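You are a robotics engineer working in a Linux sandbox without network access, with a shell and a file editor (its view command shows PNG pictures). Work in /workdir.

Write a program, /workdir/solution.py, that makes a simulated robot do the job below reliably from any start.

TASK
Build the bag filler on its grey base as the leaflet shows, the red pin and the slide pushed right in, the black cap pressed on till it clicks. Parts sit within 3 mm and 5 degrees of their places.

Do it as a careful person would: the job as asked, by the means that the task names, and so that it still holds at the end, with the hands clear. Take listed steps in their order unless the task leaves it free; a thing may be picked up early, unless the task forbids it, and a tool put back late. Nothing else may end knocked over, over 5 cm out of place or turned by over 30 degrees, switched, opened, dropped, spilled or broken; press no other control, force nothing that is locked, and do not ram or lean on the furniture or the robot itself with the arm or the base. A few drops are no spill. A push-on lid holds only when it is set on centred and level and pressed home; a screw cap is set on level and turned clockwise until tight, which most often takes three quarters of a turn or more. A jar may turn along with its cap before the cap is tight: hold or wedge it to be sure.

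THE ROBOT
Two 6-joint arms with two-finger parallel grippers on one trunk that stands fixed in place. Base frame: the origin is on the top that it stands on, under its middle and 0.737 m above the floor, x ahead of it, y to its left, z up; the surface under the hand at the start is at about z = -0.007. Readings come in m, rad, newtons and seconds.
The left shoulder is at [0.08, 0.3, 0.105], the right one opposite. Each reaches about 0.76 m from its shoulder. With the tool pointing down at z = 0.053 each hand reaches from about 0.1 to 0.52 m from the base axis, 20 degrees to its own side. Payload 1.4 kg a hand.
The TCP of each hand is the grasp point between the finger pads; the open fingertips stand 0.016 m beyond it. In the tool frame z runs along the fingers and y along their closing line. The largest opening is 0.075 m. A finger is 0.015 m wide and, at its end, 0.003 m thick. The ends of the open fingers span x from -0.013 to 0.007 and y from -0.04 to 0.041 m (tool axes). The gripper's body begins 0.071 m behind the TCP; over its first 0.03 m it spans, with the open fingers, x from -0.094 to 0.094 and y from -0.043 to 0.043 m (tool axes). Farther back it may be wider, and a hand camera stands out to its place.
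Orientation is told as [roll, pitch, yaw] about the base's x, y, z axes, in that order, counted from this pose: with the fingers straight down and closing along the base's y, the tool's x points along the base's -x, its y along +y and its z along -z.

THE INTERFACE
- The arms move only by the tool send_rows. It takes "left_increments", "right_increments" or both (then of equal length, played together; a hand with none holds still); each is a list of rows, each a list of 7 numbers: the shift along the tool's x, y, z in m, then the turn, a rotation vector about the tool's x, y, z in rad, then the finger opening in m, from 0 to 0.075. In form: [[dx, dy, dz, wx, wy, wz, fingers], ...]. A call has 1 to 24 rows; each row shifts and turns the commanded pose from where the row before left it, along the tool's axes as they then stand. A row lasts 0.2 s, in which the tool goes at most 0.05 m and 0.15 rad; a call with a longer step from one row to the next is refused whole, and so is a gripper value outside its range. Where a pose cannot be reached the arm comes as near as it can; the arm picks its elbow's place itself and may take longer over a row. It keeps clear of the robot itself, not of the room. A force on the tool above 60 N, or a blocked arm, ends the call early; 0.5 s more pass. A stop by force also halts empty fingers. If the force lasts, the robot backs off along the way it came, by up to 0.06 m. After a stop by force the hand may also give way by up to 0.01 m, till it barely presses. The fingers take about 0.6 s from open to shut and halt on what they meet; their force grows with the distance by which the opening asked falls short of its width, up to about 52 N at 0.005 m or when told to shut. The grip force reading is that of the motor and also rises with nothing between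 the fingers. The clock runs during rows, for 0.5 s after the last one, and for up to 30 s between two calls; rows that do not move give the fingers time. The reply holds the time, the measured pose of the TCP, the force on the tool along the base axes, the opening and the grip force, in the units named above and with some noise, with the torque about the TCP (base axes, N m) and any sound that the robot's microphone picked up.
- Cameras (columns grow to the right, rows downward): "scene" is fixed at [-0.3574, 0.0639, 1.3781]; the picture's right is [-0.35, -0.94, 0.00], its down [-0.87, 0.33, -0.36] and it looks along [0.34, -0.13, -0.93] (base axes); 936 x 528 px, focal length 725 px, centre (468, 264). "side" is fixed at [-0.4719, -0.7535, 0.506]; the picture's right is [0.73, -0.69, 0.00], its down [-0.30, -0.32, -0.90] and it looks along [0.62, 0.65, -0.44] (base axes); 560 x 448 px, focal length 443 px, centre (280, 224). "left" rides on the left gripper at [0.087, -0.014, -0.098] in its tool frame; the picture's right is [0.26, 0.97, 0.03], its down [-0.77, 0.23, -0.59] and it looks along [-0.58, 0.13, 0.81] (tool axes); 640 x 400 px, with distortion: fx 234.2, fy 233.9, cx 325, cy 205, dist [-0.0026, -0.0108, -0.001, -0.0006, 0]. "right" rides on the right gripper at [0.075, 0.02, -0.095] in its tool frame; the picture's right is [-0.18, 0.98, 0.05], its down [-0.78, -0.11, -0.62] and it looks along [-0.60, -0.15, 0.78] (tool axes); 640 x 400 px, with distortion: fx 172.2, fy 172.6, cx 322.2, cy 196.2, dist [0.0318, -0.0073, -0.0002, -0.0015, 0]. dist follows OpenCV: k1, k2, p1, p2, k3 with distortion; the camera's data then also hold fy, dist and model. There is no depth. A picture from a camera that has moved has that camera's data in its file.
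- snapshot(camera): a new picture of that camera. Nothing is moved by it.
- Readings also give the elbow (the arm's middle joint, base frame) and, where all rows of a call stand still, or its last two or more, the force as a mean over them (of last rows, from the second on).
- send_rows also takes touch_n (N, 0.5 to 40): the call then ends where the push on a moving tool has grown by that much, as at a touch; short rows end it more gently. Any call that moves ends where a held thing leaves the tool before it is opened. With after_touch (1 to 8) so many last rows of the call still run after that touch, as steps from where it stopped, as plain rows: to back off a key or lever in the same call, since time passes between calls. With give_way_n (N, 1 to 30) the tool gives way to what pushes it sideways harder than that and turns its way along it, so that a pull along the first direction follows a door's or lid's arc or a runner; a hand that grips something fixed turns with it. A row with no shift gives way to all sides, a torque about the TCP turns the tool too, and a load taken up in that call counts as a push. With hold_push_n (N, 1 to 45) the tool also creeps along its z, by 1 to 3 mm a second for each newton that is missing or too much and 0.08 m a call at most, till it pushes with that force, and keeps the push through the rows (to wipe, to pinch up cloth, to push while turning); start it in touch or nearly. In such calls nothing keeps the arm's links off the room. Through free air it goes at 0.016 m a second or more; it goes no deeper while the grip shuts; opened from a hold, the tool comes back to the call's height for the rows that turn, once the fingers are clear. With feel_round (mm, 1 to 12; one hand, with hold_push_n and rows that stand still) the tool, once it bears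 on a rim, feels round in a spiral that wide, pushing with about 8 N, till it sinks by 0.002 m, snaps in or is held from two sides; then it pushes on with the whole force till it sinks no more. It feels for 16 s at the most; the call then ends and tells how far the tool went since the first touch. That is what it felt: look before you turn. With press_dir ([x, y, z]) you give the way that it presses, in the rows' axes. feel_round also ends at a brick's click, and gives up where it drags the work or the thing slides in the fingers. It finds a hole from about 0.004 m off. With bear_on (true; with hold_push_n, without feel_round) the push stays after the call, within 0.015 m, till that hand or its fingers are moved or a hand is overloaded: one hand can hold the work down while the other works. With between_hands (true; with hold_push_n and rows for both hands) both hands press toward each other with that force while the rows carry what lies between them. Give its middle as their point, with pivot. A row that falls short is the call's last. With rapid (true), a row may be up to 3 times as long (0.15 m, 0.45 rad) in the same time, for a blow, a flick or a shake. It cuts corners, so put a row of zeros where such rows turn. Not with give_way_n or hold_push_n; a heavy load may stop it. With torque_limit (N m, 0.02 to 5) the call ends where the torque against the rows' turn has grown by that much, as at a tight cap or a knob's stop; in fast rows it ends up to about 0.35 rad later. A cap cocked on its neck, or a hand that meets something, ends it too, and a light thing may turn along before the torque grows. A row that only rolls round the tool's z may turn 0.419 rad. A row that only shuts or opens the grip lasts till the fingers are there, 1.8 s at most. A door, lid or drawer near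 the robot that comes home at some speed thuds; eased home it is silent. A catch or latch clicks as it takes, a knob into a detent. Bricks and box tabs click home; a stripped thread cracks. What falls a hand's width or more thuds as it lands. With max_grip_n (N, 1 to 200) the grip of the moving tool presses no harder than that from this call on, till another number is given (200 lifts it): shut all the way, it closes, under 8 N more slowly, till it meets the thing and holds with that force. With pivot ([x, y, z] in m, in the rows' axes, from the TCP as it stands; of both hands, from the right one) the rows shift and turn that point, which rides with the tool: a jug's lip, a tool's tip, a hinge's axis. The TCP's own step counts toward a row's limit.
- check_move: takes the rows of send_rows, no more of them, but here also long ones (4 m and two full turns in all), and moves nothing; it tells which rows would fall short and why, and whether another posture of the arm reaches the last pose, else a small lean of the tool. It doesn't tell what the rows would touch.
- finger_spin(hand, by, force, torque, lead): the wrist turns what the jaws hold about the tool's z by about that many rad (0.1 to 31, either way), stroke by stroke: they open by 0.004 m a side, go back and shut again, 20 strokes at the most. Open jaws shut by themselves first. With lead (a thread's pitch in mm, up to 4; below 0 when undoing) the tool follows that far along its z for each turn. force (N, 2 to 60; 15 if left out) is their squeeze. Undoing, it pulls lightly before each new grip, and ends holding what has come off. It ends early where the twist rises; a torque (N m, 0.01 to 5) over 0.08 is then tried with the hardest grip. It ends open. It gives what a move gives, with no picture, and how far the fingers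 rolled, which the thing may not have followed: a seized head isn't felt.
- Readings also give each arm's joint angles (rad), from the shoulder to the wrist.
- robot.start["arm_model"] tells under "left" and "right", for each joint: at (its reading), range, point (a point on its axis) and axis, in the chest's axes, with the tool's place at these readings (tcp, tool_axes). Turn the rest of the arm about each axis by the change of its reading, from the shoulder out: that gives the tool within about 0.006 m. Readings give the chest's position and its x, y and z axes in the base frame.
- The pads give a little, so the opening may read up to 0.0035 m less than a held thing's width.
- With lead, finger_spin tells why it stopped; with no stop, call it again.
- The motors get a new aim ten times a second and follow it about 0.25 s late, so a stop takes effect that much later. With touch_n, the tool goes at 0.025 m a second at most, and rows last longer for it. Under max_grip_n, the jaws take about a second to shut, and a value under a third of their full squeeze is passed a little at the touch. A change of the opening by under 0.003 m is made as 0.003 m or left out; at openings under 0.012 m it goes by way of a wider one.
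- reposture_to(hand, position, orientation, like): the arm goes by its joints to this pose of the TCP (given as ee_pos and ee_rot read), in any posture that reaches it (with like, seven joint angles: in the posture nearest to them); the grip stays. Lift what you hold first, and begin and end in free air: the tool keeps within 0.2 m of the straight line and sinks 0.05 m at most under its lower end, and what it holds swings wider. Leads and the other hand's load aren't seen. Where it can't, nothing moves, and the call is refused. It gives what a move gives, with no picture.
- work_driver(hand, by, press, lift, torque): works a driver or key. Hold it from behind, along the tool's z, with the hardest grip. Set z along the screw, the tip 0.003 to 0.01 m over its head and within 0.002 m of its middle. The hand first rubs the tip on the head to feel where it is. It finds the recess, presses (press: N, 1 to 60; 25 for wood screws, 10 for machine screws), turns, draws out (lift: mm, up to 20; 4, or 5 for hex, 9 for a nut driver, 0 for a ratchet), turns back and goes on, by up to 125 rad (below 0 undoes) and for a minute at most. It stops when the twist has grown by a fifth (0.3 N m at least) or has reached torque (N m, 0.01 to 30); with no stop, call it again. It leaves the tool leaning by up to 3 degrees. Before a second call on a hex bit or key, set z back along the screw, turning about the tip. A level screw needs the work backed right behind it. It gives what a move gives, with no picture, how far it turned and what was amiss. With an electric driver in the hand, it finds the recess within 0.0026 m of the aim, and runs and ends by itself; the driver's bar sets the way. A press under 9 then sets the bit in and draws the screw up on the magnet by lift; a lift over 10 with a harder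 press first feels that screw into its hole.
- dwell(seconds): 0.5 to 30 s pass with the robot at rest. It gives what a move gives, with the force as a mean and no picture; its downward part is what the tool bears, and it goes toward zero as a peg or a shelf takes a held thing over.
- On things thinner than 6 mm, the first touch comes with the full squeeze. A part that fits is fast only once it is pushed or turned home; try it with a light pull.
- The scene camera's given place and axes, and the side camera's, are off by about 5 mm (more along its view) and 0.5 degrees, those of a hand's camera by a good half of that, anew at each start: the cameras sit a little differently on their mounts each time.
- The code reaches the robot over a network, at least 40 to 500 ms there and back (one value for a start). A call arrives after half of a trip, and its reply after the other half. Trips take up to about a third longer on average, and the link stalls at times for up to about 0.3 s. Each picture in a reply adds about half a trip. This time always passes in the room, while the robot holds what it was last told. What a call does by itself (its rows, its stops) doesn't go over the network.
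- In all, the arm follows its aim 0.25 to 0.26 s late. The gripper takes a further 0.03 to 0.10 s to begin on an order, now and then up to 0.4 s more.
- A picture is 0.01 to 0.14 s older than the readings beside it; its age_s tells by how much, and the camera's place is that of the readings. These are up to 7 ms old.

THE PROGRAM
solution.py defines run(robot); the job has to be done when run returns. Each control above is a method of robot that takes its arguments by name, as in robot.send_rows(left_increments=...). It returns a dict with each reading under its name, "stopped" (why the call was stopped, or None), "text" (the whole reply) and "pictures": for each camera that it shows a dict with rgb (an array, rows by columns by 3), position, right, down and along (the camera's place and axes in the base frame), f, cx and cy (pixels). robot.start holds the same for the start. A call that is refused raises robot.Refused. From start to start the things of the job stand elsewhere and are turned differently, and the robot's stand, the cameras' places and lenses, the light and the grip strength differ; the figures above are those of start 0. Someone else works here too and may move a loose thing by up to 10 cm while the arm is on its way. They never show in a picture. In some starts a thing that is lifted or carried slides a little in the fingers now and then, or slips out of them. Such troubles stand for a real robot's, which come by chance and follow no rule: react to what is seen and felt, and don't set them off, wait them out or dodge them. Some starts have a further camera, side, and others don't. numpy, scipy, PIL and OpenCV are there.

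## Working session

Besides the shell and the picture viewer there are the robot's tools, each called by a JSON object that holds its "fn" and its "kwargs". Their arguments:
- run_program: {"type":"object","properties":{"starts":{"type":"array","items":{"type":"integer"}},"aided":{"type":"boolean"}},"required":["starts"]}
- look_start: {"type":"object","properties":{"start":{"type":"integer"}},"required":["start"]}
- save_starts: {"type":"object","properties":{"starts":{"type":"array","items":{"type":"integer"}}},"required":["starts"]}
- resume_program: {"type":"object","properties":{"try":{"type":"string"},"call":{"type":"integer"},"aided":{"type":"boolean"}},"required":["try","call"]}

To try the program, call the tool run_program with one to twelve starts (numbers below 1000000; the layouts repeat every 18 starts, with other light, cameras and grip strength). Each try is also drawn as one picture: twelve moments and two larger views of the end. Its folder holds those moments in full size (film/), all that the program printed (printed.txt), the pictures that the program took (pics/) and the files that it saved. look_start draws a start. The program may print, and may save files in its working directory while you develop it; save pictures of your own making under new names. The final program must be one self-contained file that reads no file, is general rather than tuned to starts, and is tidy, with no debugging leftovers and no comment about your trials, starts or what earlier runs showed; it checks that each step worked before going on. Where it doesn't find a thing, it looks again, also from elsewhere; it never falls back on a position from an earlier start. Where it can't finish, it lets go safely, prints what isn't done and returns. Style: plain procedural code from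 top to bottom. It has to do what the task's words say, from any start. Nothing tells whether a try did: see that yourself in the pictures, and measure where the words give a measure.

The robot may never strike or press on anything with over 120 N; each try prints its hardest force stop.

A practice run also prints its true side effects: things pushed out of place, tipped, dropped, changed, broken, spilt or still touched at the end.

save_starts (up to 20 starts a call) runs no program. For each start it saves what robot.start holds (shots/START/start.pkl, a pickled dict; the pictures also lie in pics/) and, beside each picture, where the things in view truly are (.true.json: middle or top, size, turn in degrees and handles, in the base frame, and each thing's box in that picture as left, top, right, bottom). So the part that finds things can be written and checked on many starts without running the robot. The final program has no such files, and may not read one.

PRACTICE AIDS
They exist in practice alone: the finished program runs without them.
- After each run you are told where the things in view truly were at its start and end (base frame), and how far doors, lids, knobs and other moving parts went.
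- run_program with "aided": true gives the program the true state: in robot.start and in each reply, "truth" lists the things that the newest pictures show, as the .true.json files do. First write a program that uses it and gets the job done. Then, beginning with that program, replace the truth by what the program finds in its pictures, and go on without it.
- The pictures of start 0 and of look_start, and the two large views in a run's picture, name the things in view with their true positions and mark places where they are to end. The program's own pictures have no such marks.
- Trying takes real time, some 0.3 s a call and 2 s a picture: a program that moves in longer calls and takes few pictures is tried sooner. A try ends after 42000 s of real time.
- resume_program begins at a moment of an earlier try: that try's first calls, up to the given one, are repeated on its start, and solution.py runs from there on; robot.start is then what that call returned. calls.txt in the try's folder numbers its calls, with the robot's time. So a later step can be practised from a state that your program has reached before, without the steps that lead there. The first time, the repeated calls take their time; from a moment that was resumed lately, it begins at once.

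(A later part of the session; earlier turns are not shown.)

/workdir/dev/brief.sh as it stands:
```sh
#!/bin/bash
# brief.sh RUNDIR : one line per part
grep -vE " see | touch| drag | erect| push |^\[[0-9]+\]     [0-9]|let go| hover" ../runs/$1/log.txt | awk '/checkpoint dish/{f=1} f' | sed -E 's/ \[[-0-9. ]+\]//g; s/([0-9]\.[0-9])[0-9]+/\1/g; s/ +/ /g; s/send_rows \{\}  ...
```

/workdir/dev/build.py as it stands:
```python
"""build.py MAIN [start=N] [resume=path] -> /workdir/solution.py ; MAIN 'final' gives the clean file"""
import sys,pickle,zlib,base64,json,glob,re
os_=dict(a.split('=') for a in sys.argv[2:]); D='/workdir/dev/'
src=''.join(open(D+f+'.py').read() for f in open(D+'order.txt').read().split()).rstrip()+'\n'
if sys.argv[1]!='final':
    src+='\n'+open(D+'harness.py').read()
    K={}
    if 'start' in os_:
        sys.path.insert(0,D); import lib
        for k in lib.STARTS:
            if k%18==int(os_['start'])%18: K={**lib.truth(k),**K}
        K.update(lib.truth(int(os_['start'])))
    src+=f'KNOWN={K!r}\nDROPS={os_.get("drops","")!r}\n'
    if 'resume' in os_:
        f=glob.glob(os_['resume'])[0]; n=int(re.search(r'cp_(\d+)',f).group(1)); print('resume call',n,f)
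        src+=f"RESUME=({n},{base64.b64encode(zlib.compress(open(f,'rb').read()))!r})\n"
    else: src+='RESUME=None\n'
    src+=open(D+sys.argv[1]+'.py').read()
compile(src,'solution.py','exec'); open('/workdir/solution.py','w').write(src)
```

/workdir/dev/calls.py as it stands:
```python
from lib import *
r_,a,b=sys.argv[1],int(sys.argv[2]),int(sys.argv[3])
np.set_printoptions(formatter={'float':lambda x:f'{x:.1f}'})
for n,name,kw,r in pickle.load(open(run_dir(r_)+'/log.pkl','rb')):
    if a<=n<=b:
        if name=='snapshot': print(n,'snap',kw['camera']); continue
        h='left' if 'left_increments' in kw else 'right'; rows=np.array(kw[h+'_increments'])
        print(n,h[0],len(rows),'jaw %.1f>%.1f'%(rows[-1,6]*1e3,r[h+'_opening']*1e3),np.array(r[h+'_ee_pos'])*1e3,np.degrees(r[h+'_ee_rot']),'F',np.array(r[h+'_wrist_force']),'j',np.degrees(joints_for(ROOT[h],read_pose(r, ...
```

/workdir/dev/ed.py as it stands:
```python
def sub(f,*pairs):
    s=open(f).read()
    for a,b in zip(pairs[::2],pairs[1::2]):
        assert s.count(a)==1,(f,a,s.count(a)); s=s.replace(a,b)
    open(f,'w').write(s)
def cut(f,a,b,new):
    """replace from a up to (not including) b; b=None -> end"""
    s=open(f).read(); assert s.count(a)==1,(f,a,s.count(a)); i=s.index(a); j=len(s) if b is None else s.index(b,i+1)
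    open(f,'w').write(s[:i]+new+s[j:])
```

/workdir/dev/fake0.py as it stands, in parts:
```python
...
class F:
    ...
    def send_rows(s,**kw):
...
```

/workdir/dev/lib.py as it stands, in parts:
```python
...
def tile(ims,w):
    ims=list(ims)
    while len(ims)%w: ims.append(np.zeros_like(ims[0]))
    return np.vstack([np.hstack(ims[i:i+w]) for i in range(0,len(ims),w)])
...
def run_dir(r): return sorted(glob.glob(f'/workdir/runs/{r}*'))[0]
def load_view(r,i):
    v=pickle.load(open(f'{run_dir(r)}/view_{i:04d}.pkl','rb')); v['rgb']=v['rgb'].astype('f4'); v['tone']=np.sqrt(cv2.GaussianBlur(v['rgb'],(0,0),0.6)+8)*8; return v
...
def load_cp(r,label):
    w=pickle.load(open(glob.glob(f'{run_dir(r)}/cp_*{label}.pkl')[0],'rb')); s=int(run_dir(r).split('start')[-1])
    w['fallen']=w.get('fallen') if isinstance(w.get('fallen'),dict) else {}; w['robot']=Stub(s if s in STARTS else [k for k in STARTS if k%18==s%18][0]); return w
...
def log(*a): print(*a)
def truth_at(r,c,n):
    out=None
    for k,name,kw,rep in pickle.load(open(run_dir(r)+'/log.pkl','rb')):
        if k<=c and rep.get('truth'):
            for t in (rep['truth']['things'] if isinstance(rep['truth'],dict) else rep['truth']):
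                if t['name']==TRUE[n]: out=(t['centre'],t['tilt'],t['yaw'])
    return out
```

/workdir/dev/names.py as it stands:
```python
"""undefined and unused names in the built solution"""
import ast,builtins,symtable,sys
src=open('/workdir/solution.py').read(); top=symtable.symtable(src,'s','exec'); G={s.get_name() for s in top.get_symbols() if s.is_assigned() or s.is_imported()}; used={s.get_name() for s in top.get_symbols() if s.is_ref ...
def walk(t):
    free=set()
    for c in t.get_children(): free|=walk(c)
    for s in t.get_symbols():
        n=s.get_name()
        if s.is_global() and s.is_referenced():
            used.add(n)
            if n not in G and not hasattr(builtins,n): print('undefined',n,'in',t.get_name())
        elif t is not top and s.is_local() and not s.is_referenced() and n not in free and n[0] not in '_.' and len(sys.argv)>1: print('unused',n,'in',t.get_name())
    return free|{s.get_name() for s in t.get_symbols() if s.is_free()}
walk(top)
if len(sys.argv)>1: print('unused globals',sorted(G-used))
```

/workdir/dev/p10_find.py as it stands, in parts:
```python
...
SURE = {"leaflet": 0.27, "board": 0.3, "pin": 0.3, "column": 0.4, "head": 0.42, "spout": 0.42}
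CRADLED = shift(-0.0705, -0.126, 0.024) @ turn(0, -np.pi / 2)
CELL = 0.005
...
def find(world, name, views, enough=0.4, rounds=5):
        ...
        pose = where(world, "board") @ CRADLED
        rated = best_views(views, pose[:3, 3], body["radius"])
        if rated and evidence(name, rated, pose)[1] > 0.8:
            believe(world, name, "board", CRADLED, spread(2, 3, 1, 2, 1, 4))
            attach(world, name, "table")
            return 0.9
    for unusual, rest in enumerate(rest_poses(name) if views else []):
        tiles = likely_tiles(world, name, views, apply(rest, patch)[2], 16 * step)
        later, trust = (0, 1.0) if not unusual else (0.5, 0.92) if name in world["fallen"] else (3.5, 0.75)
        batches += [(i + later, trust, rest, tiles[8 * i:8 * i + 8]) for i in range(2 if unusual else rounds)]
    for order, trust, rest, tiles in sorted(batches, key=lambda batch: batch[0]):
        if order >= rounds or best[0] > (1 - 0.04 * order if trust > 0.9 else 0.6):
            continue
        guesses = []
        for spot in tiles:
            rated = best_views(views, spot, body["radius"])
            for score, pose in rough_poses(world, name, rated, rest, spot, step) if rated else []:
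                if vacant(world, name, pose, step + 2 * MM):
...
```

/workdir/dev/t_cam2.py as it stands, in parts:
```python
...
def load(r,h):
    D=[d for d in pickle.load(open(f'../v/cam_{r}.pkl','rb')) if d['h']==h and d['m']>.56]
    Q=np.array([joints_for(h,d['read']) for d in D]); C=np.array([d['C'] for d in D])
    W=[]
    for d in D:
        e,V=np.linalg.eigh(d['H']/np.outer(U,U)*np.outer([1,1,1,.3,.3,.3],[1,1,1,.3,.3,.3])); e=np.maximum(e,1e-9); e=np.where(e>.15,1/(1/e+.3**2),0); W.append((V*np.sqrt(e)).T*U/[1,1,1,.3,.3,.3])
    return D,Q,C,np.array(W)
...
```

```bash
cd /workdir/dev; python3 - <<'E'
from ed import *
sub('p10_find.py','''        later, trust = (0, 1.0) if not unusual else (0.5, 0.92) if name in world["fallen"] else (3.5, 0.75)
''','''        tumbled = name in world["fallen"] and name not in ALIKE_UPSIDE_DOWN
        later, trust = (0, 1.0) if not unusual else (0.5, 0.92) if tumbled else (3.5, 0.75)
''','CRADLED = ','ALIKE_UPSIDE_DOWN = ("dish", "cap")\nCRADLED = ')
E
python3 build.py m6; python3 names.py; grep -n "^DROPS\|^RESUME" ../solution.py | cut -c1-100
```

```text
undefined lead in state
2273:DROPS=''
2274:RESUME=None
```

{"fn": "run_program", "kwargs": {"starts": [28,47,37,38,39,40,41,43,44], "aided": true}}

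```text
start 28: the program ran to its end; ended at 1050 s after 503 calls; force stops 0; side effects: none; picture: runs/030_start28/film.png
truly, at the start (base frame, m): filler base middle [0.32, 0.288, 0.026], turned -96.0 degrees; spill dish middle [0.456, 0.297, 0.006], turned -88.0 degrees; filler column middle [0.49, 0.605, 0.088], turned 106.0 degrees; red locking pin middle [0.287, 0.628, 0.02], turned -106.0 degrees; filler head middle [0.386, 0.476, 0.036], turned 71.0 degrees; bag spout middle [0.133, 0.199, 0.023], turned 104.0 degrees; portion slide middle [0.134, 0.062, 0.017], turned 9.0 degrees; slide cover middle [0.327, 0.028, 0.007], turned 51.0 degrees; cracker hopper middle [0.43, -0.094, 0.038], turned -71.0 degrees; hopper lid middle [0.443, 0.06, 0.01], turned -174.0 degrees; column cap middle [0.136, 0.474, 0.003], turned 160.0 degrees; black arm grip middle [0.502, -0.252, 0.004], turned -65.0 degrees; brass terminal nut middle [0.265, -0.303, 0.002], turned -104.0 degrees; heating element middle [0.375, -0.442, 0.018], turned -99.0 degrees; jaw cover middle [0.267, -0.254, 0.001], turned -1.0 degrees; element board middle [0.375, -0.442, 0.008], turned -99.0 degrees
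truly, at the end (base frame, m): filler base middle [0.32, 0.288, 0.026], turned -96.0 degrees; spill dish middle [0.275, 0.274, 0.018], turned -96.0 degrees; filler column middle [0.36, 0.338, 0.092], turned 84.0 degrees; red locking pin middle [0.355, 0.339, 0.029], turned -93.0 degrees; filler head middle [0.327, 0.295, 0.124], turned -96.0 degrees; bag spout middle [0.275, 0.272, 0.092], turned 130.0 degrees; portion slide middle [0.358, 0.262, 0.144], turned -96.0 degrees; slide cover middle [0.352, 0.263, 0.156], turned 84.0 degrees; cracker hopper middle [0.353, 0.262, 0.193], turned -31.0 degrees; hopper lid middle [0.353, 0.261, 0.242], turned -151.0 degrees; column cap middle [0.36, 0.337, 0.175], turned 66.0 degrees
the bag filler is built

start 47: the program ran to its end; ended at 1157 s after 539 calls; force stops 0; side effects: none; picture: runs/030_start47/film.png
truly, at the start (base frame, m): filler base middle [0.291, -0.073, 0.022], turned 86.0 degrees; spill dish middle [0.445, -0.011, 0.002], turned -96.0 degrees; filler column middle [0.107, 0.155, 0.006], turned 116.0 degrees; red locking pin middle [0.236, 0.289, 0.016], turned -91.0 degrees; filler head middle [0.479, 0.421, 0.021], turned -108.0 degrees; bag spout middle [0.433, -0.311, 0.019], turned -109.0 degrees; portion slide middle [0.258, -0.374, 0.013], turned -98.0 degrees; slide cover middle [0.155, -0.203, 0.003], turned -107.0 degrees; cracker hopper middle [0.575, -0.302, 0.034], turned -92.0 degrees; hopper lid middle [0.44, -0.194, 0.006], turned -75.0 degrees; column cap middle [0.064, 0.167, -0.001], turned -152.0 degrees; filler parts board middle [0.335, 0.218, 0.007], turned -91.0 degrees; insulating bar middle [0.329, -0.51, -0.002], turned 2.0 degrees; black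 arm grip middle [0.539, -0.552, 0.001], turned -126.0 degrees; jaw cover middle [0.351, -0.592, -0.003], turned 13.0 degrees; filler leaflet middle [0.615, 0.023, 0.125], turned -90.0 degrees
truly, at the end (base frame, m): filler base middle [0.291, -0.073, 0.022], turned 86.0 degrees; spill dish middle [0.333, -0.056, 0.014], turned -94.0 degrees; filler column middle [0.252, -0.124, 0.088], turned -94.0 degrees; red locking pin middle [0.257, -0.125, 0.025], turned 85.0 degrees; filler head middle [0.283, -0.08, 0.121], turned 86.0 degrees; bag spout middle [0.335, -0.056, 0.089], turned -114.0 degrees; portion slide middle [0.251, -0.048, 0.141], turned 86.0 degrees; slide cover middle [0.257, -0.049, 0.153], turned -94.0 degrees; cracker hopper middle [0.258, -0.048, 0.19], turned -41.0 degrees; hopper lid middle [0.259, -0.047, 0.239], turned -35.0 degrees; column cap middle [0.252, -0.123, 0.171], turned 172.0 degrees
the bag filler is built

start 37: the program ran to its end; ended at 1128 s after 512 calls; force stops 0; side effects: none; picture: runs/030_start37/film.png
truly, at the start (base frame, m): filler base middle [0.248, 0.185, 0.021], turned -81.0 degrees; spill dish middle [0.39, 0.224, 0.001], turned -98.0 degrees; filler column middle [0.325, 0.657, 0.075], turned -163.0 degrees; red locking pin middle [0.153, 0.521, 0.015], turned -85.0 degrees; filler head middle [0.255, 0.429, 0.031], turned -120.0 degrees; bag spout middle [0.041, 0.107, 0.018], turned 58.0 degrees; portion slide middle [0.275, -0.023, 0.012], turned 12.0 degrees; slide cover middle [0.381, -0.039, 0.002], turned 176.0 degrees; cracker hopper middle [0.531, -0.109, 0.033], turned 123.0 degrees; hopper lid middle [0.417, 0.073, 0.005], turned -93.0 degrees; column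 cap middle [0.137, 0.401, 0.006], turned 10.0 degrees; jaw cover middle [0.36, -0.311, -0.004], turned 10.0 degrees; brass terminal nut middle [0.371, -0.362, -0.002], turned -82.0 degrees; insulating bar middle [0.389, -0.219, -0.003], turned 11.0 degrees; filler leaflet middle [0.567, 0.268, 0.124], turned -80.0 degrees; black arm grip middle [0.561, -0.245, 0.0], turned -81.0 degrees
truly, at the end (base frame, m): filler base middle [0.252, 0.189, 0.021], turned -80.0 degrees; spill dish middle [0.213, 0.161, 0.013], turned -80.0 degrees; filler column middle [0.277, 0.249, 0.087], turned 100.0 degrees; red locking pin middle [0.271, 0.248, 0.025], turned -79.0 degrees; filler head middle [0.257, 0.199, 0.12], turned -80.0 degrees; bag spout middle [0.215, 0.162, 0.088], turned 143.0 degrees; portion slide middle [0.296, 0.175, 0.14], turned -80.0 degrees; slide cover middle [0.29, 0.175, 0.152], turned -80.0 degrees; cracker hopper middle [0.291, 0.175, 0.189], turned 161.0 degrees; hopper lid middle [0.291, 0.174, 0.238], turned -158.0 degrees; column cap middle [0.277, 0.248, 0.17], turned -128.0 degrees
the bag filler is built

start 38: the program ran to its end; ended at 1472 s after 629 calls; force stops 0; side effects: none; picture: runs/030_start38/film.png
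truly, at the start (base frame, m): filler base middle [0.338, 0.083, 0.026], turned -102.0 degrees; spill dish middle [0.314, -0.229, 0.006], turned 61.0 degrees; filler column middle [0.5, 0.419, 0.088], turned 123.0 degrees; red locking pin middle [0.373, 0.423, 0.02], turned -102.0 degrees; filler head middle [0.381, 0.281, 0.03], turned 170.0 degrees; bag spout middle [0.168, -0.041, 0.023], turned -120.0 degrees; portion slide middle [0.159, -0.163, 0.017], turned -170.0 degrees; slide cover middle [0.459, -0.024, 0.007], turned -105.0 degrees; cracker hopper middle [0.461, -0.285, 0.038], turned -136.0 degrees; hopper lid middle [0.352, -0.077, 0.01], turned -124.0 degrees; column cap middle [0.201, 0.366, 0.003], turned 27.0 degrees; filler parts board middle [0.455, 0.334, 0.011], turned -102.0 degrees; insulating bar middle [0.234, -0.374, 0.002], turned -20.0 degrees; black arm grip middle [0.446, -0.493, 0.004], turned -60.0 degrees; jaw cover middle [0.221, -0.436, 0.001], turned -24.0 degrees; brass terminal nut middle [0.118, -0.484, 0.002], turned -125.0 degrees
truly, at the end (base frame, m): filler base middle [0.341, 0.083, 0.026], turned -103.0 degrees; spill dish middle [0.296, 0.073, 0.018], turned 77.0 degrees; filler column middle [0.387, 0.128, 0.092], turned 77.0 degrees; red locking pin middle [0.381, 0.129, 0.029], turned -103.0 degrees; filler head middle [0.349, 0.089, 0.125], turned -103.0 degrees; bag spout middle [0.295, 0.071, 0.093], turned -59.0 degrees; portion slide middle [0.376, 0.054, 0.145], turned -103.0 degrees; slide cover middle [0.369, 0.054, 0.157], turned -103.0 degrees; cracker hopper middle [0.368, 0.052, 0.194], turned -91.0 degrees; hopper lid middle [0.368, 0.051, 0.243], turned -138.0 degrees; column cap middle [0.386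, 0.127, 0.175], turned -46.0 degrees
the bag filler is built

start 39: the program ran to its end; ended at 1307 s after 524 calls; force stops 0; side effects: none; picture: runs/030_start39/film.png
truly, at the start (base frame, m): filler base middle [0.336, 0.051, 0.026], turned -99.0 degrees; spill dish middle [0.475, 0.08, 0.006], turned 85.0 degrees; filler column middle [0.385, 0.192, 0.08], turned -10.0 degrees; red locking pin middle [0.343, 0.396, 0.02], turned -99.0 degrees; filler head middle [0.404, 0.304, 0.036], turned -107.0 degrees; bag spout middle [0.215, -0.066, 0.023], turned -173.0 degrees; portion slide middle [0.31, -0.226, 0.017], turned 154.0 degrees; slide cover middle [0.109, 0.057, 0.007], turned -90.0 degrees; cracker hopper middle [0.543, -0.255, 0.038], turned 113.0 degrees; hopper lid middle [0.452, -0.117, 0.01], turned -101.0 degrees; column cap middle [0.261, 0.393, 0.003], turned -97.0 degrees; filler parts board middle [0.43, 0.312, 0.011], turned -99.0 degrees; insulating bar middle [0.288, -0.4, 0.002], turned 5.0 degrees; black arm grip middle [0.443, -0.461, 0.004], turned -127.0 degrees; jaw cover middle [0.192, -0.468, 0.001], turned -21.0 degrees; brass terminal nut middle [0.243, -0.569, 0.002], turned -61.0 degrees
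truly, at the end (base frame, m): filler base middle [0.336, 0.051, 0.026], turned -99.0 degrees; spill dish middle [0.292, 0.038, 0.018], turned -98.0 degrees; filler column middle [0.379, 0.099, 0.092], turned -99.0 degrees; red locking pin middle [0.374, 0.101, 0.029], turned -100.0 degrees; filler head middle [0.344, 0.058, 0.124], turned -99.0 degrees; bag spout middle [0.292, 0.038, 0.092], turned -121.0 degrees; portion slide middle [0.373, 0.024, 0.145], turned -99.0 degrees; slide cover middle [0.366, 0.025, 0.157], turned -100.0 degrees; cracker hopper middle [0.366, 0.025, 0.194], turned 147.0 degrees; hopper lid middle [0.366, 0.024, 0.243], turned -80.0 degrees; column cap middle [0.379, 0.099, 0.175], turned -138.0 degrees
the bag filler is built

start 40: the program ran to its end; ended at 1157 s after 395 calls; force stops 0; side effects: none; picture: runs/030_start40/film.png
truly, at the start (base frame, m): filler base middle [0.343, 0.332, 0.023], turned -95.0 degrees; spill dish middle [0.158, 0.262, 0.003], turned -97.0 degrees; filler column middle [0.338, 0.743, 0.077], turned -55.0 degrees; red locking pin middle [0.286, 0.655, 0.017], turned -91.0 degrees; filler head middle [0.427, 0.531, 0.033], turned 44.0 degrees; bag spout middle [0.176, 0.396, 0.02], turned -47.0 degrees; portion slide middle [0.309, 0.11, 0.014], turned 142.0 degrees; slide cover middle [0.488, 0.355, 0.004], turned 81.0 degrees; cracker hopper middle [0.488, 0.011, 0.035], turned -134.0 degrees; hopper lid middle [0.454, 0.126, 0.007], turned 113.0 degrees; column cap middle [0.083, 0.604, 0.0], turned -71.0 degrees; brass terminal nut middle [0.335, -0.242, -0.001], turned -136.0 degrees; heating element middle [0.426, -0.397, 0.015], turned -74.0 degrees; element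 board middle [0.426, -0.397, 0.005], turned -74.0 degrees; jaw cover middle [0.365, -0.172, -0.002], turned -8.0 degrees; brass terminal nut middle [0.241, -0.298, -0.001], turned -81.0 degrees
truly, at the end (base frame, m): filler base middle [0.343, 0.332, 0.023], turned -95.0 degrees; spill dish middle [0.298, 0.315, 0.015], turned -95.0 degrees; filler column middle [0.382, 0.383, 0.089], turned -95.0 degrees; red locking pin middle [0.377, 0.385, 0.026], turned -98.0 degrees; filler head middle [0.35, 0.339, 0.122], turned -95.0 degrees; bag spout middle [0.299, 0.315, 0.089], turned -126.0 degrees; portion slide middle [0.28, -0.132, 0.025], turned 161.0 degrees; slide cover middle [0.488, 0.355, 0.004], turned 81.0 degrees; cracker hopper middle [0.488, 0.011, 0.035], turned -134.0 degrees; hopper lid middle [0.454, 0.126, 0.007], turned 113.0 degrees; column cap middle [0.381, 0.383, 0.172], turned -167.0 degrees
not in place: slide, cover, hopper, lid

start 41: the program ran to its end; ended at 795 s after 299 calls; force stops 0; side effects: none; picture: runs/030_start41/film.png
truly, at the start (base frame, m): filler base middle [0.258, -0.026, 0.024], turned 82.0 degrees; spill dish middle [0.408, -0.134, 0.004], turned -85.0 degrees; filler column middle [0.564, 0.217, 0.078], turned 73.0 degrees; red locking pin middle [0.282, 0.289, 0.018], turned -96.0 degrees; filler head middle [0.365, 0.205, 0.034], turned -105.0 degrees; bag spout middle [0.056, -0.105, 0.021], turned 149.0 degrees; portion slide middle [0.216, -0.406, 0.015], turned -178.0 degrees; slide cover middle [0.214, -0.194, 0.005], turned 38.0 degrees; cracker hopper middle [0.429, -0.407, 0.036], turned -154.0 degrees; hopper lid middle [0.385, -0.265, 0.008], turned 29.0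 degrees; column cap middle [0.115, 0.15, 0.001], turned -169.0 degrees; filler parts board middle [0.373, 0.21, 0.009], turned -96.0 degrees; insulating bar middle [0.25, -0.508, 0.0], turned -7.0 degrees; black arm grip middle [0.47, -0.55, 0.002], turned -101.0 degrees; filler leaflet middle [0.611, -0.075, 0.126], turned -96.0 degrees; jaw cover middle [0.213, -0.553, -0.001], turned -9.0 degrees
truly, at the end (base frame, m): filler base middle [0.258, -0.026, 0.024], turned 82.0 degrees; spill dish middle [0.303, -0.011, 0.016], turned -98.0 degrees; filler column middle [0.396, -0.112, 0.01], turned 98.0 degrees; red locking pin middle [0.282, 0.289, 0.018], turned -96.0 degrees; filler head middle [0.365, 0.205, 0.034], turned -105.0 degrees; bag spout middle [0.056, -0.105, 0.021], turned 149.0 degrees; portion slide middle [0.216, -0.406, 0.015], turned -178.0 degrees; slide cover middle [0.214, -0.194, 0.005], turned 38.0 degrees; cracker hopper middle [0.429, -0.407, 0.036], turned -154.0 degrees; hopper lid middle [0.385, -0.265, 0.008], turned 29.0 degrees; column cap middle [0.115, 0.15, 0.001], turned -169.0 degrees
the column has slipped out of the fingers
not in place: column, pin, head, cap, spout, slide, cover, hopper, lid

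start 43: the program ran to its end; ended at 2182 s after 625 calls; force stops 0; side effects: none; picture: runs/030_start43/film.png
truly, at the start (base frame, m): filler base middle [0.29, 0.255, 0.029], turned -93.0 degrees; spill dish middle [0.453, 0.231, 0.009], turned -81.0 degrees; filler column middle [0.415, 0.33, 0.083], turned 42.0 degrees; red locking pin middle [0.19, 0.657, 0.023], turned -101.0 degrees; filler head middle [0.364, 0.606, 0.038], turned -8.0 degrees; bag spout middle [0.161, 0.183, 0.026], turned 15.0 degrees; portion slide middle [0.183, -0.08, 0.02], turned -148.0 degrees; slide cover middle [0.12, 0.059, 0.01], turned -25.0 degrees; cracker hopper middle [0.347, -0.118, 0.041], turned -96.0 degrees; hopper lid middle [0.338, 0.086, 0.013], turned -31.0 degrees; column cap middle [0.155, 0.494, 0.014], turned -1.0 degrees; black arm grip middle [0.448, -0.224, 0.007], turned -63.0 degrees; brass terminal nut middle [0.295, -0.327, 0.005], turned -96.0 degrees; jaw cover middle [0.262, -0.267, 0.004], turned -6.0 degrees; insulating bar middle [0.275, -0.207, 0.005], turned -14.0 degrees; heating element middle [0.353, -0.472, 0.021], turned -113.0 degrees
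truly, at the end (base frame, m): filler base middle [0.291, 0.266, 0.029], turned -98.0 degrees; spill dish middle [0.247, 0.253, 0.021], turned -98.0 degrees; filler head middle [0.298, 0.274, 0.127], turned -98.0 degrees; bag spout middle [0.246, 0.252, 0.095], turned -17.0 degrees; portion slide middle [0.282, 0.246, 0.147], turned -97.0 degrees; slide cover middle [0.307, 0.26, 0.16], turned 70.0 degrees; cracker hopper middle [0.302, 0.26, 0.199], turned -71.0 degrees; hopper lid middle [0.296, 0.261, 0.247], turned -35.0 degrees; column cap middle [0.331, 0.315, 0.178], turned -98.0 degrees; filler leaflet middle [0.611, 0.247, 0.131], turned -95.0 degrees; filler parts board middle [0.273, 0.571, 0.014], turned -101.0 degrees
the dish had to be set down where it was
not in place: dish

start 44: the program ran to its end; ended at 1386 s after 608 calls; force stops 0; side effects: none; picture: runs/030_start44/film.png
truly, at the start (base frame, m): filler base middle [0.274, -0.122, 0.02], turned -107.0 degrees; spill dish middle [0.423, -0.228, 0.0], turned -105.0 degrees; filler column middle [0.45, -0.041, 0.074], turned 58.0 degrees; red locking pin middle [0.318, 0.24, 0.014], turned -110.0 degrees; filler head middle [0.35, 0.144, 0.03], turned -120.0 degrees; bag spout middle [0.083, -0.097, 0.017], turned 107.0 degrees; portion slide middle [0.123, -0.485, 0.011], turned -126.0 degrees; slide cover middle [0.192, -0.343, 0.001], turned -151.0 degrees; cracker hopper middle [0.336, -0.52, 0.032], turned 55.0 degrees; hopper lid middle [0.378, -0.378, 0.004], turned 156.0 degrees; column cap middle [0.149, 0.153, -0.003], turned -60.0 degrees; filler parts board middle [0.388, 0.141, 0.005], turned -110.0 degrees; filler leaflet middle [0.601,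 -0.193, 0.123], turned -98.0 degrees; insulating bar middle [0.208, -0.6, -0.004], turned -9.0 degrees; black arm grip middle [0.415, -0.687, -0.001], turned -53.0 degrees; jaw cover middle [0.171, -0.664, -0.004], turned 0.0 degrees
truly, at the end (base frame, m): filler base middle [0.282, -0.122, 0.02], turned -108.0 degrees; spill dish middle [0.235, -0.127, 0.012], turned -108.0 degrees; filler column middle [0.332, -0.081, 0.086], turned 72.0 degrees; red locking pin middle [0.327, -0.079, 0.024], turned -112.0 degrees; filler head middle [0.291, -0.117, 0.119], turned -108.0 degrees; bag spout middle [0.236, -0.128, 0.087], turned -48.0 degrees; portion slide middle [0.314, -0.155, 0.139], turned -109.0 degrees; slide cover middle [0.308, -0.154, 0.151], turned 72.0 degrees; cracker hopper middle [0.307, -0.155, 0.188], turned 123.0 degrees; hopper lid middle [0.307, -0.156, 0.237], turned -164.0 degrees; column cap middle [0.332, -0.082, 0.169], turned -79.0 degrees
the bag filler is built
```

```bash
cd /workdir/dev; ./brief.sh 030_start40 | tail -3 | cut -c1-900; ./brief.sh 030_start41 | tail -2 | cut -c1-1500;  ./brief.sh 030_start43 | cut -c1-700; python3 judge.py '030*' | cut -c1-200; python3 moves.py '030*' | cut -c1-400
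```

```text
[291] spout: [295] spout left 0.8; [319] relax; 
[324] slide: [327] slide left 5.0 spots 1; [338] set down; [352] find slide 0.0 36s; [355] find slide 0.6 23s; [358] find slide 0.0 77s; [361] find slide 0.0 75s; [364] find slide 0.0 82s; [367] find slide 0.0 94s; [370] find slide 0.0 88s; [373] find slide 0.0 75s; [376] find slide 0.0 76s; [379] find slide 0.0 83s; [382] find slide 0.0 64s; [385] find slide 0.0 67s; [388] find slide 0.0 83s; [391] find slide 0.0 81s; [391] locate FAILED slide; 
[395] end: [395] end 2350s 140 pics; 
[71] column: [76] hole True; [76] column left 3.1; [91] stopped in row 1 (left hand): the held thing left the tool; the commanded pose is now; [91] the column has slipped out of the fingers; [100] find column 0.4 11s; [103] find column 0.4 15s; [106] find column 0.0 19s; [109] find column 1.0 10s; [113] hole True; [113] column right 9.5 spots 1; [131] hole True; [131] column right 12.0 spots 1; [148] hole True; [148] column right 14.5 spots 1; [165] hole True; [165] column right 17.0 spots 1; [182] hole True; [182] column right 19.5 spots 1; [199] hole True; [199] column right 22.0 spots 1; [216] hole True; [216] column right 24.5 spots 1; [233] hole True; [233] column right 27.0 spots 1; [250] hole True; [250] column right 29.5 spots 1; [268] hole True; [268] column right 32.0 spots 1; [285] hole True; [285] column right 34.5 spots 1; 
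[299] end: [299] end 1260s 105 pics; 

[40] dish: [43] dish left 1.1; [68] relax; 
[73] column: [78] hole True; [78] column left 0.3; [102] relax; [114] relax; 
[119] pin: [124] pin left 3.2; [153] relax; [165] press left 1.1; [171] pressed 0.4; [173] still dish 0.4; 
[173] head: [177] head left 1.0; [206] relax; 
[212] cap: [216] cap left 1.8; [245] relax; [257] press left 4.4; [264] heard: snap; [269] pressed 0.7; 
[269] spout: [272] spout left 1.1; [295] relax; 
[300] slide: [303] slide left 2.2; [330] relax; [343] press left 0.7; [349] pressed 0.5; 
[349] cover: [352] cover left 1.3; [376] relax; 
[381] hopper: [384] hopper left 1.3; [410] relax; 
[415] lid: [418] lid left 2.2; [444] relax; [451] still pin 0.4; [453] still slide 0.3; [455] NOT still dish 1.1; [455] NOT still dish 1.1; [457] NOT still dish 5.6; 
[457] dish: [461] find dish 0.5 26s; [463] dish left inf; [467] find dish 0.4 30s; [470] find dish 0.5 19s; [473] find dish 0.5 30s; [476] find dish 0.5 30s; [479] find dish 0.5 26s; [484] find dish 0.5 18s; [487] find dish 0.5 20s; [490] find dish 0.6 10s; [494] find dish 0.5 37s; [497] find dish 0.5 31s; [500] find dish 0.4 43s; [503] find dish 0.5 30s; [506] find dish 0.5 28s; [509] find dish 0.5 28s; [512] find dish 0.5 31s; [514] dish right 6.2 spots 1; [530] find dish 0.6 10s; [533] find dish 0.4 20s; [535] dish left inf; [538] dish left inf; [541] dish right 12.2 spots 1; [557] set down; [565] the dish had to be set down where it was; [570] find dish 0.0 15s; [573] find dish 0.4 25s; 
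[625] end: [625] end 4457s 226 pics; 
030_start28 503 calls OK dis1.9 col1.2 pin0.9 hea1.0 cap2.2 spo0.7 sli1.1 cov1.2 hop1.9 lid1.2
030_start37 512 calls OK dis1.6 col0.5 pin0.8 hea0.6 cap2.2 spo1.3 sli1.7 cov1.3 hop1.4 lid1.2
030_start38 629 calls OK dis0.6 col0.9 pin1.7 hea0.3 cap2.4 spo0.9 sli1.4 cov1.5 hop2.7 lid1.2
030_start39 524 calls OK dis0.8 col1.0 pin0.7 hea1.1 cap2.0 spo1.4 sli0.8 cov1.2 hop1.0 lid1.2
030_start40 395 calls BAD dis1.7 col1.1 pin1.0 hea0.3 cap2.2 spo1.3 slide[446, -63, -118, 76, 1] cover[-57, 108, -151, -4, 0] hopper[343, 30, -5, 0, 0]
030_start41 299 calls BAD dis1.3 column[-11, -184, -80, 16, 95] pin[370, -10, -10, 0, 0] head[263, 103, -9, -7, 0]
030_start43 625 calls BAD dis1.1 col1.4 pin1.1 hea1.0 cap2.4 spo0.7 slide[1, -47, -1, 1, 1] cover[-16, -17, 0, -12, 3] hopper[1, -5, 3, 0, 9]
030_start44 608 calls OK dis1.4 col0.7 pin0.5 hea0.7 cap2.2 spo1.6 sli1.3 cov1.6 hop1.9 lid1.2
030_start47 539 calls OK dis1.4 col1.5 pin1.3 hea0.3 cap2.2 spo1.8 sli1.2 cov1.2 hop1.9 lid1.6
030_start28 
030_start37 192-197(pin) base [3,4,0,1]; 210-218(pin) dish [1,-3,0,0]
030_start38 279-281(pin) base [3,0,0,-1]
030_start39 
030_start40 
030_start41 
030_start43 184-190(head) board [1,3,0,1]; 520-527(dish) black arm grip [8,4,0,1]; 548-557(dish) base [-1,5,0,-3]; 548-557(dish) column [2,3,0,-3]; 548-557(dish) head [0,5,3,-2]; 548-557(dish) spout [-5,6,7,-39]; 548-557(dish) slide [-3,4,4,-2]; 548-557(dish) cover [-2,6,4,-4]; 548-557(dish) hopper [0,7,4,-2]; 548-557(dish) lid [2,9,4,-2]; 548-557(dish) cap [1,5,0,-2]; 557-566(dish) base [-2,4,0,-
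030_start44 234-236(pin) base [3,-1,0,-1]; 238-240(pin) base [5,1,0,0]
030_start47 86-93(column) cap [2,3,0,-1]; 143-151(pin) board [-4,-3,0,-1]
```

```bash
cd /workdir/dev; awk -F'[][]' '$2>=324 && $2<=358' ../runs/030_start40/log.txt | grep -v "base+" | cut -c1-150; python3 - <<'E'
from lib import *
w=load_cp('030_start40','slide'); print(w['rightmost'])
for c in(340,344,346,347,348,349,350,351,352): print(c,truth_at('030_start40',c,'slide'))
a=[load_view('030_start40',i)['rgb'].astype('u1')[...,::-1] for i in(351,354,357)]
b=load_view('030_start40',352)['rgb'].astype('u1')[...,::-1]
cv2.imwrite('/workdir/v/a.png',tile(a+[b[64:464,200:840]],2))
E
```

```text
[324]  see l323,r324 spout 78/76 78/76 78/76 moved [0.3 -0.7 0.4 -0.7 -0.3 -0.1] err [-1.3 1.0 -0.5] yaw 30.9 tilt 0.8/1
[324] let go True [0.8 -0.1 0.8 0.6 -0.5 -0.0] 0.4246623547054934
[324] let go True [0.8 -0.1 0.8 0.6 -0.5 -0.0] 0.4246623547054934
[324] == checkpoint slide 1002s
[327]  see r327 slide 74 76 moved [-0.4 -0.2 0.2 0.1 -0.2 -0.2] err [0.4 1.2 -1.7] yaw 0.6 tilt 0.4/0
[327] slide left cost 5.0 spots 1 [0.0 -51.0 41.0] [0.0 0.0 -1.0] [0.0 -1.0 0.0]
[332]  see l332 slide 86 86 moved [-0.1 0.1 0.2 -0.1 0.1 -0.1] err [0.3 1.4 -1.5] yaw 0.5 tilt 0.3/0
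[334]  see l334 slide 85 86 moved [-0.0 0.0 0.0 -0.0 0.0 -0.0] err [0.3 1.4 -1.4] yaw 0.5 tilt 0.3/0
[338]  see l338 slide 87 86 87 57 moved [-0.7 -0.0 0.2 -0.1 0.3 -0.2] err [0.4 1.8 0.1] yaw 0.5 tilt 0.2/0
[338] set down
[340]  see l340 slide 81 81 81 54 moved [-0.1 -0.1 0.3 -0.0 -0.1 0.0] err [0.7 2.3 0.8] yaw 0.9 tilt 7.4/7
[342]  see l342 slide 87 87 87 58 moved [-0.1 -0.0 0.1 -0.0 0.2 -0.0] err [0.1 1.9 0.8] yaw 0.7 tilt 0.8/1
[351]  see l351 slide 17 25 NOT SEEN [0.0 0.0 0.0 0.0 0.0 0.0] err [11.9 -3.9 -68.5] yaw 10.1 tilt 0.9/16
[352]  find slide 0.00 36s [319.2 124.1 -5008.5]
[355]  find slide 0.63 23s [322.5 -111.7 -8.5]
[357]  see l357 slide 21 26 NOT SEEN [0.0 0.0 0.0 0.0 0.0 0.0] err [55.4 26.8 -48.5] yaw 29.4 tilt 0.1/27
[358]  find slide 0.00 77s [322.5 -111.7 -5008.5]
0.012986164792199197
340 ([0.323, 0.114, 0.079], 7, -151.0)
344 ([0.323, 0.118, 0.015], 1, -150.0)
346 ([0.317, 0.127, 0.016], 2, -150.0)
347 ([0.315, 0.129, 0.058], 1, -150.0)
348 ([0.315, 0.129, 0.058], 1, -150.0)
349 ([0.317, 0.104, 0.089], 16, -160.0)
350 ([0.31, 0.123, 0.084], 16, -160.0)
351 ([0.31, 0.123, 0.084], 16, -160.0)
352 ([0.31, 0.123, 0.084], 16, -160.0)
```

View /workdir/v/a.png

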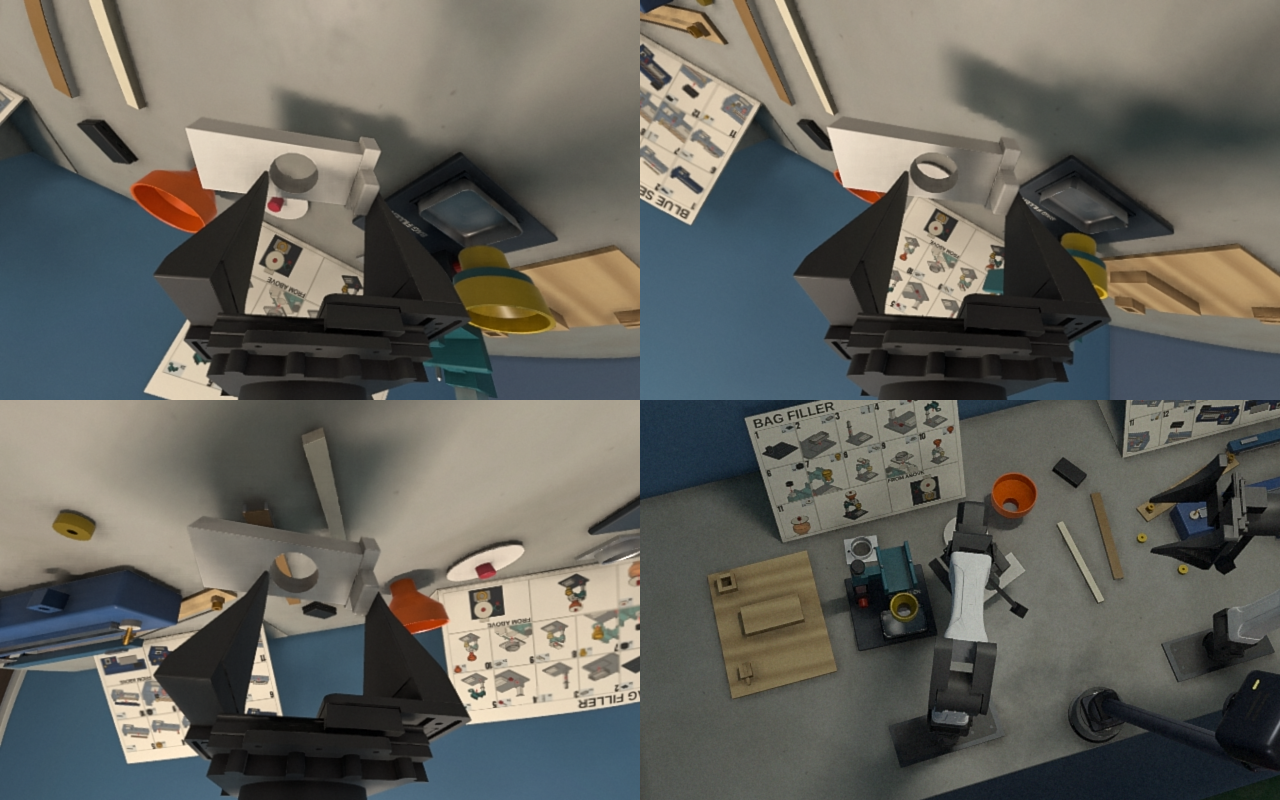

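```bash
cd /workdir/dev; python3 calls.py 030_start40 335 350 | cut -c1-130; python3 - <<'E'
from lib import *
r='030_start40'
for c in(343,345,356,358,360,363,366,369): print(c,truth_at(r,c,'slide'))
L=pickle.load(open(run_dir(r)+'/log.pkl','rb'))
for n,name,kw,rep in L:
    if 344<=n<=347: print(n,rep['left_gripper_force'],rep['clock'])
a=[cv2.resize(load_view(r,i)['rgb'].astype('u1')[100:260,270:430,::-1],None,fx=3,fy=3,interpolation=cv2.INTER_CUBIC) for i in(342,351,357)]
cv2.imwrite('/workdir/v/a.png',tile(a,3))
E
```

```text
335 l 10 jaw 33.0>33.3 [345.4 153.9 35.7] [-0.7 -0.6 -38.4] F [-1.4 -0.9 0.3] j [-28  22   8  59  -1  10] 
336 l 1 jaw 0.0>10.9 [345.3 153.9 35.6] [-0.7 -0.5 -38.4] F [-1.1 0.2 -0.2] j [-28  22   8  59  -1  10] 
337 l 12 jaw 0.0>10.9 [345.2 154.9 84.9] [-0.5 -0.3 -38.4] F [-0.2 -0.7 -1.3] j [-28  20   0  70  -1  10] 
338 snap left
339 l 9 jaw 0.0>10.9 [294.6 164.7 95.7] [-5.8 -4.2 29.0] F [-0.9 -1.1 -1.5] j [-23  -1  22  62   0 -51] 
340 snap left
341 l 2 jaw 0.0>10.9 [291.6 166.7 66.6] [-0.7 -0.2 28.8] F [-0.3 0.3 -1.2] j [-22   5  22  62   0 -51] 
342 snap left
343 l 10 jaw 0.0>10.9 [291.9 167.0 45.9] [0.1 0.2 29.0] F [-0.1 0.3 -0.8] j [-22   8  25  58   0 -51] 
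344 l 8 jaw 0.0>10.9 [294.3 166.3 36.1] [-0.8 -0.4 29.2] F [1.1 0.1 2.4] j [-22   8  27  54   0 -51] 
345 l 2 jaw 0.0>10.9 [294.2 166.3 36.3] [-0.7 -0.5 29.2] F [0.7 -0.7 -0.1] j [-22   8  27  55   0 -52] 
346 l 1 jaw 33.0>33.0 [294.3 166.2 36.3] [-0.7 -0.5 29.2] F [0.8 -0.2 0.5] j [-22   8  27  55   0 -52] 
347 l 11 jaw 33.0>33.0 [292.4 168.6 79.7] [-0.3 -0.7 29.5] F [-0.7 0.8 -2.4] j [-22   5  20  65   0 -52] 
348 snap scene
349 l 3 jaw 33.0>33.0 [299.8 148.5 100.1] [-13.5 -7.8 19.4] F [2.8 -1.2 -0.2] j [-24  -4  25  54  -5 -43] 
350 l 1 jaw 75.0>74.6 [299.5 148.2 99.8] [-13.8 -7.9 19.0] F [2.4 -0.3 -0.4] j [-24  -4  25  54  -5 -42] 
343 ([0.32, 0.119, 0.023], 0, -150.0)
345 ([0.323, 0.118, 0.015], 1, -150.0)
356 ([0.273, -0.138, 0.061], 27, 156.0)
358 ([0.273, -0.138, 0.061], 27, 156.0)
360 ([0.28, -0.132, 0.025], 1, 161.0)
363 ([0.28, -0.132, 0.025], 1, 161.0)
366 ([0.28, -0.132, 0.025], 1, 161.0)
369 ([0.28, -0.132, 0.025], 1, 161.0)
344 53.3 704.9
345 53.2 705.9
346 0.2 706.8
347 0.1 709.6
```

View /workdir/v/a.png

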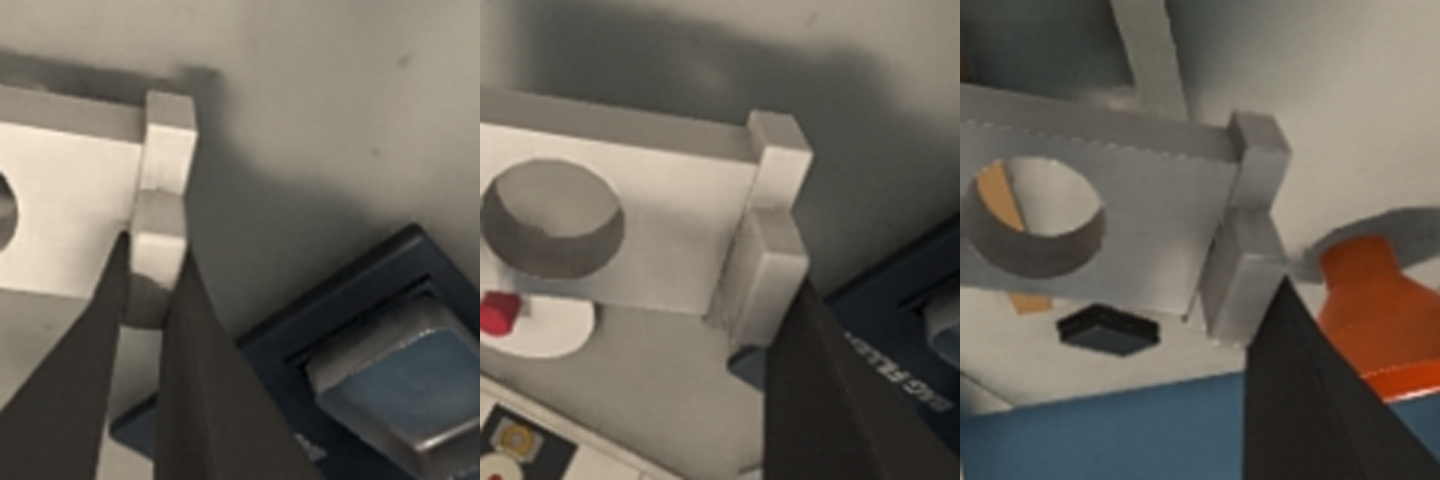

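```bash
cd /workdir; cp solution.py dev/last_dev.py; cat > solution.py <<'E'
def run(robot):
    def go(label, rows, **k):
        r = robot.send_rows(left_increments=rows, **k)
        ts = r["truth"]["things"] if isinstance(r["truth"], dict) else r["truth"]
        print(label, r["left_ee_pos"], r["left_opening"], r["left_gripper_force"], [(t["centre"], t["tilt"]) for t in ts if t["name"] == "portion slide"])
    z = [0] * 6
    go("open", [z + [0.033]])
    go("shut", [z + [0.0]])
    go("open", [z + [0.033]])
    go("shut", [z + [0.0]])
    go("open slowly", [z + [0.014]] * 2 + [z + [0.018]] * 2 + [z + [0.025]] * 2 + [z + [0.033]] * 2)
    go("shake", [[0.004, 0, 0, 0, 0, 0.05, 0.033], [-0.008, 0, 0, 0, 0, -0.1, 0.033], [0.004, 0, 0, 0, 0, 0.05, 0.033]] * 2)
    go("up", [[0, 0, -0.01, 0, 0, 0, 0.033]])
    go("down", [[0, 0, 0.005, 0, 0, 0, 0.033]] * 4)
    go("up", [[0, 0, -0.01, 0, 0, 0, 0.033]] * 3)
E
```

```text
(no output)
```

{"fn": "resume_program", "kwargs": {"try": "030_start40", "call": 345, "aided": true}}

```text
start 40: the program ran to its end; ended at 717 s after 9 calls; force stops 0; side effects: filler slide is still touched; picture: runs/031_start40/film.png
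truly, at the start (base frame, m): filler base middle [0.343, 0.332, 0.023], turned -95.0 degrees; spill dish middle [0.158, 0.262, 0.003], turned -97.0 degrees; filler column middle [0.338, 0.743, 0.077], turned -55.0 degrees; red locking pin middle [0.286, 0.655, 0.017], turned -91.0 degrees; filler head middle [0.427, 0.531, 0.033], turned 44.0 degrees; bag spout middle [0.176, 0.396, 0.02], turned -47.0 degrees; portion slide middle [0.309, 0.11, 0.014], turned 142.0 degrees; slide cover middle [0.488, 0.355, 0.004], turned 81.0 degrees; cracker hopper middle [0.488, 0.011, 0.035], turned -134.0 degrees; hopper lid middle [0.454, 0.126, 0.007], turned 113.0 degrees; column cap middle [0.083, 0.604, 0.0], turned -71.0 degrees; brass terminal nut middle [0.335, -0.242, -0.001], turned -136.0 degrees; heating element middle [0.426, -0.397, 0.015], turned -74.0 degrees; element board middle [0.426, -0.397, 0.005], turned -74.0 degrees; jaw cover middle [0.365, -0.172, -0.002], turned -8.0 degrees; brass terminal nut middle [0.241, -0.298, -0.001], turned -81.0 degrees
truly, at the end (base frame, m): filler base middle [0.343, 0.332, 0.023], turned -95.0 degrees; spill dish middle [0.298, 0.315, 0.015], turned -95.0 degrees; filler column middle [0.382, 0.383, 0.089], turned -95.0 degrees; red locking pin middle [0.377, 0.385, 0.026], turned -98.0 degrees; filler head middle [0.35, 0.339, 0.122], turned -95.0 degrees; bag spout middle [0.299, 0.315, 0.089], turned -126.0 degrees; portion slide middle [0.316, 0.127, 0.029], turned -150.0 degrees; slide cover middle [0.488, 0.355, 0.004], turned 81.0 degrees; cracker hopper middle [0.488, 0.011, 0.035], turned -134.0 degrees; hopper lid middle [0.454, 0.126, 0.007], turned 113.0 degrees; column cap middle [0.381, 0.383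, 0.172], turned -167.0 degrees; insulating bar middle [0.323, -0.092, -0.001], turned 5.0 degrees; jaw cover middle [0.365, -0.172, -0.002], turned -8.0 degrees; filler leaflet middle [0.646, 0.303, 0.125], turned -91.0 degrees; black arm grip middle [0.534, -0.149, 0.001], turned -148.0 degrees; brass terminal nut middle [0.335, -0.242, -0.001], turned -136.0 degrees
open [0.2943, 0.1662, 0.0362] 0.033 0.5 [([0.317, 0.127, 0.016], 2)]
shut [0.2942, 0.1664, 0.0361] 0.0109 53.3 [([0.323, 0.118, 0.015], 1)]
open [0.2942, 0.1659, 0.0362] 0.033 0.1 [([0.317, 0.127, 0.016], 2)]
shut [0.2941, 0.1662, 0.0362] 0.0109 53.3 [([0.323, 0.118, 0.015], 1)]
open slowly [0.2943, 0.1659, 0.0362] 0.033 0.1 [([0.317, 0.126, 0.016], 2)]
shake [0.2944, 0.1652, 0.0363] 0.033 0.0 [([0.318, 0.126, 0.016], 2)]
up [0.2904, 0.1669, 0.0396] 0.033 0.1 [([0.314, 0.128, 0.018], 0)]
down [0.2965, 0.1656, 0.036] 0.033 0.2 [([0.319, 0.126, 0.016], 2)]
up [0.2923, 0.1666, 0.0505] 0.033 0.0 [([0.316, 0.127, 0.029], 1)]
```

```bash
cd /workdir; cat > solution.py <<'E'
def run(robot):
    def go(label, rows, **k):
        r = robot.send_rows(left_increments=rows, **k)
        ts = r["truth"]["things"] if isinstance(r["truth"], dict) else r["truth"]
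        print(label, r["left_ee_pos"], r["left_opening"], r["left_wrist_force"], [(t["centre"], t["tilt"]) for t in ts if t["name"] == "portion slide"])
    z = [0] * 6
    go("open", [z + [0.033]])
    for d in (0.003, 0.005, 0.008):
        go("down", [[0, 0, d, 0, 0, 0, 0.033]] * 3)
        go("up", [[0, 0, -d, 0, 0, 0, 0.033]] * 3 + [[0, 0, -0.01, 0, 0, 0, 0.033]] * 2)
        go("back", [[0, 0, 0.01, 0, 0, 0, 0.033]] * 2)
E
```

```text
(no output)
```

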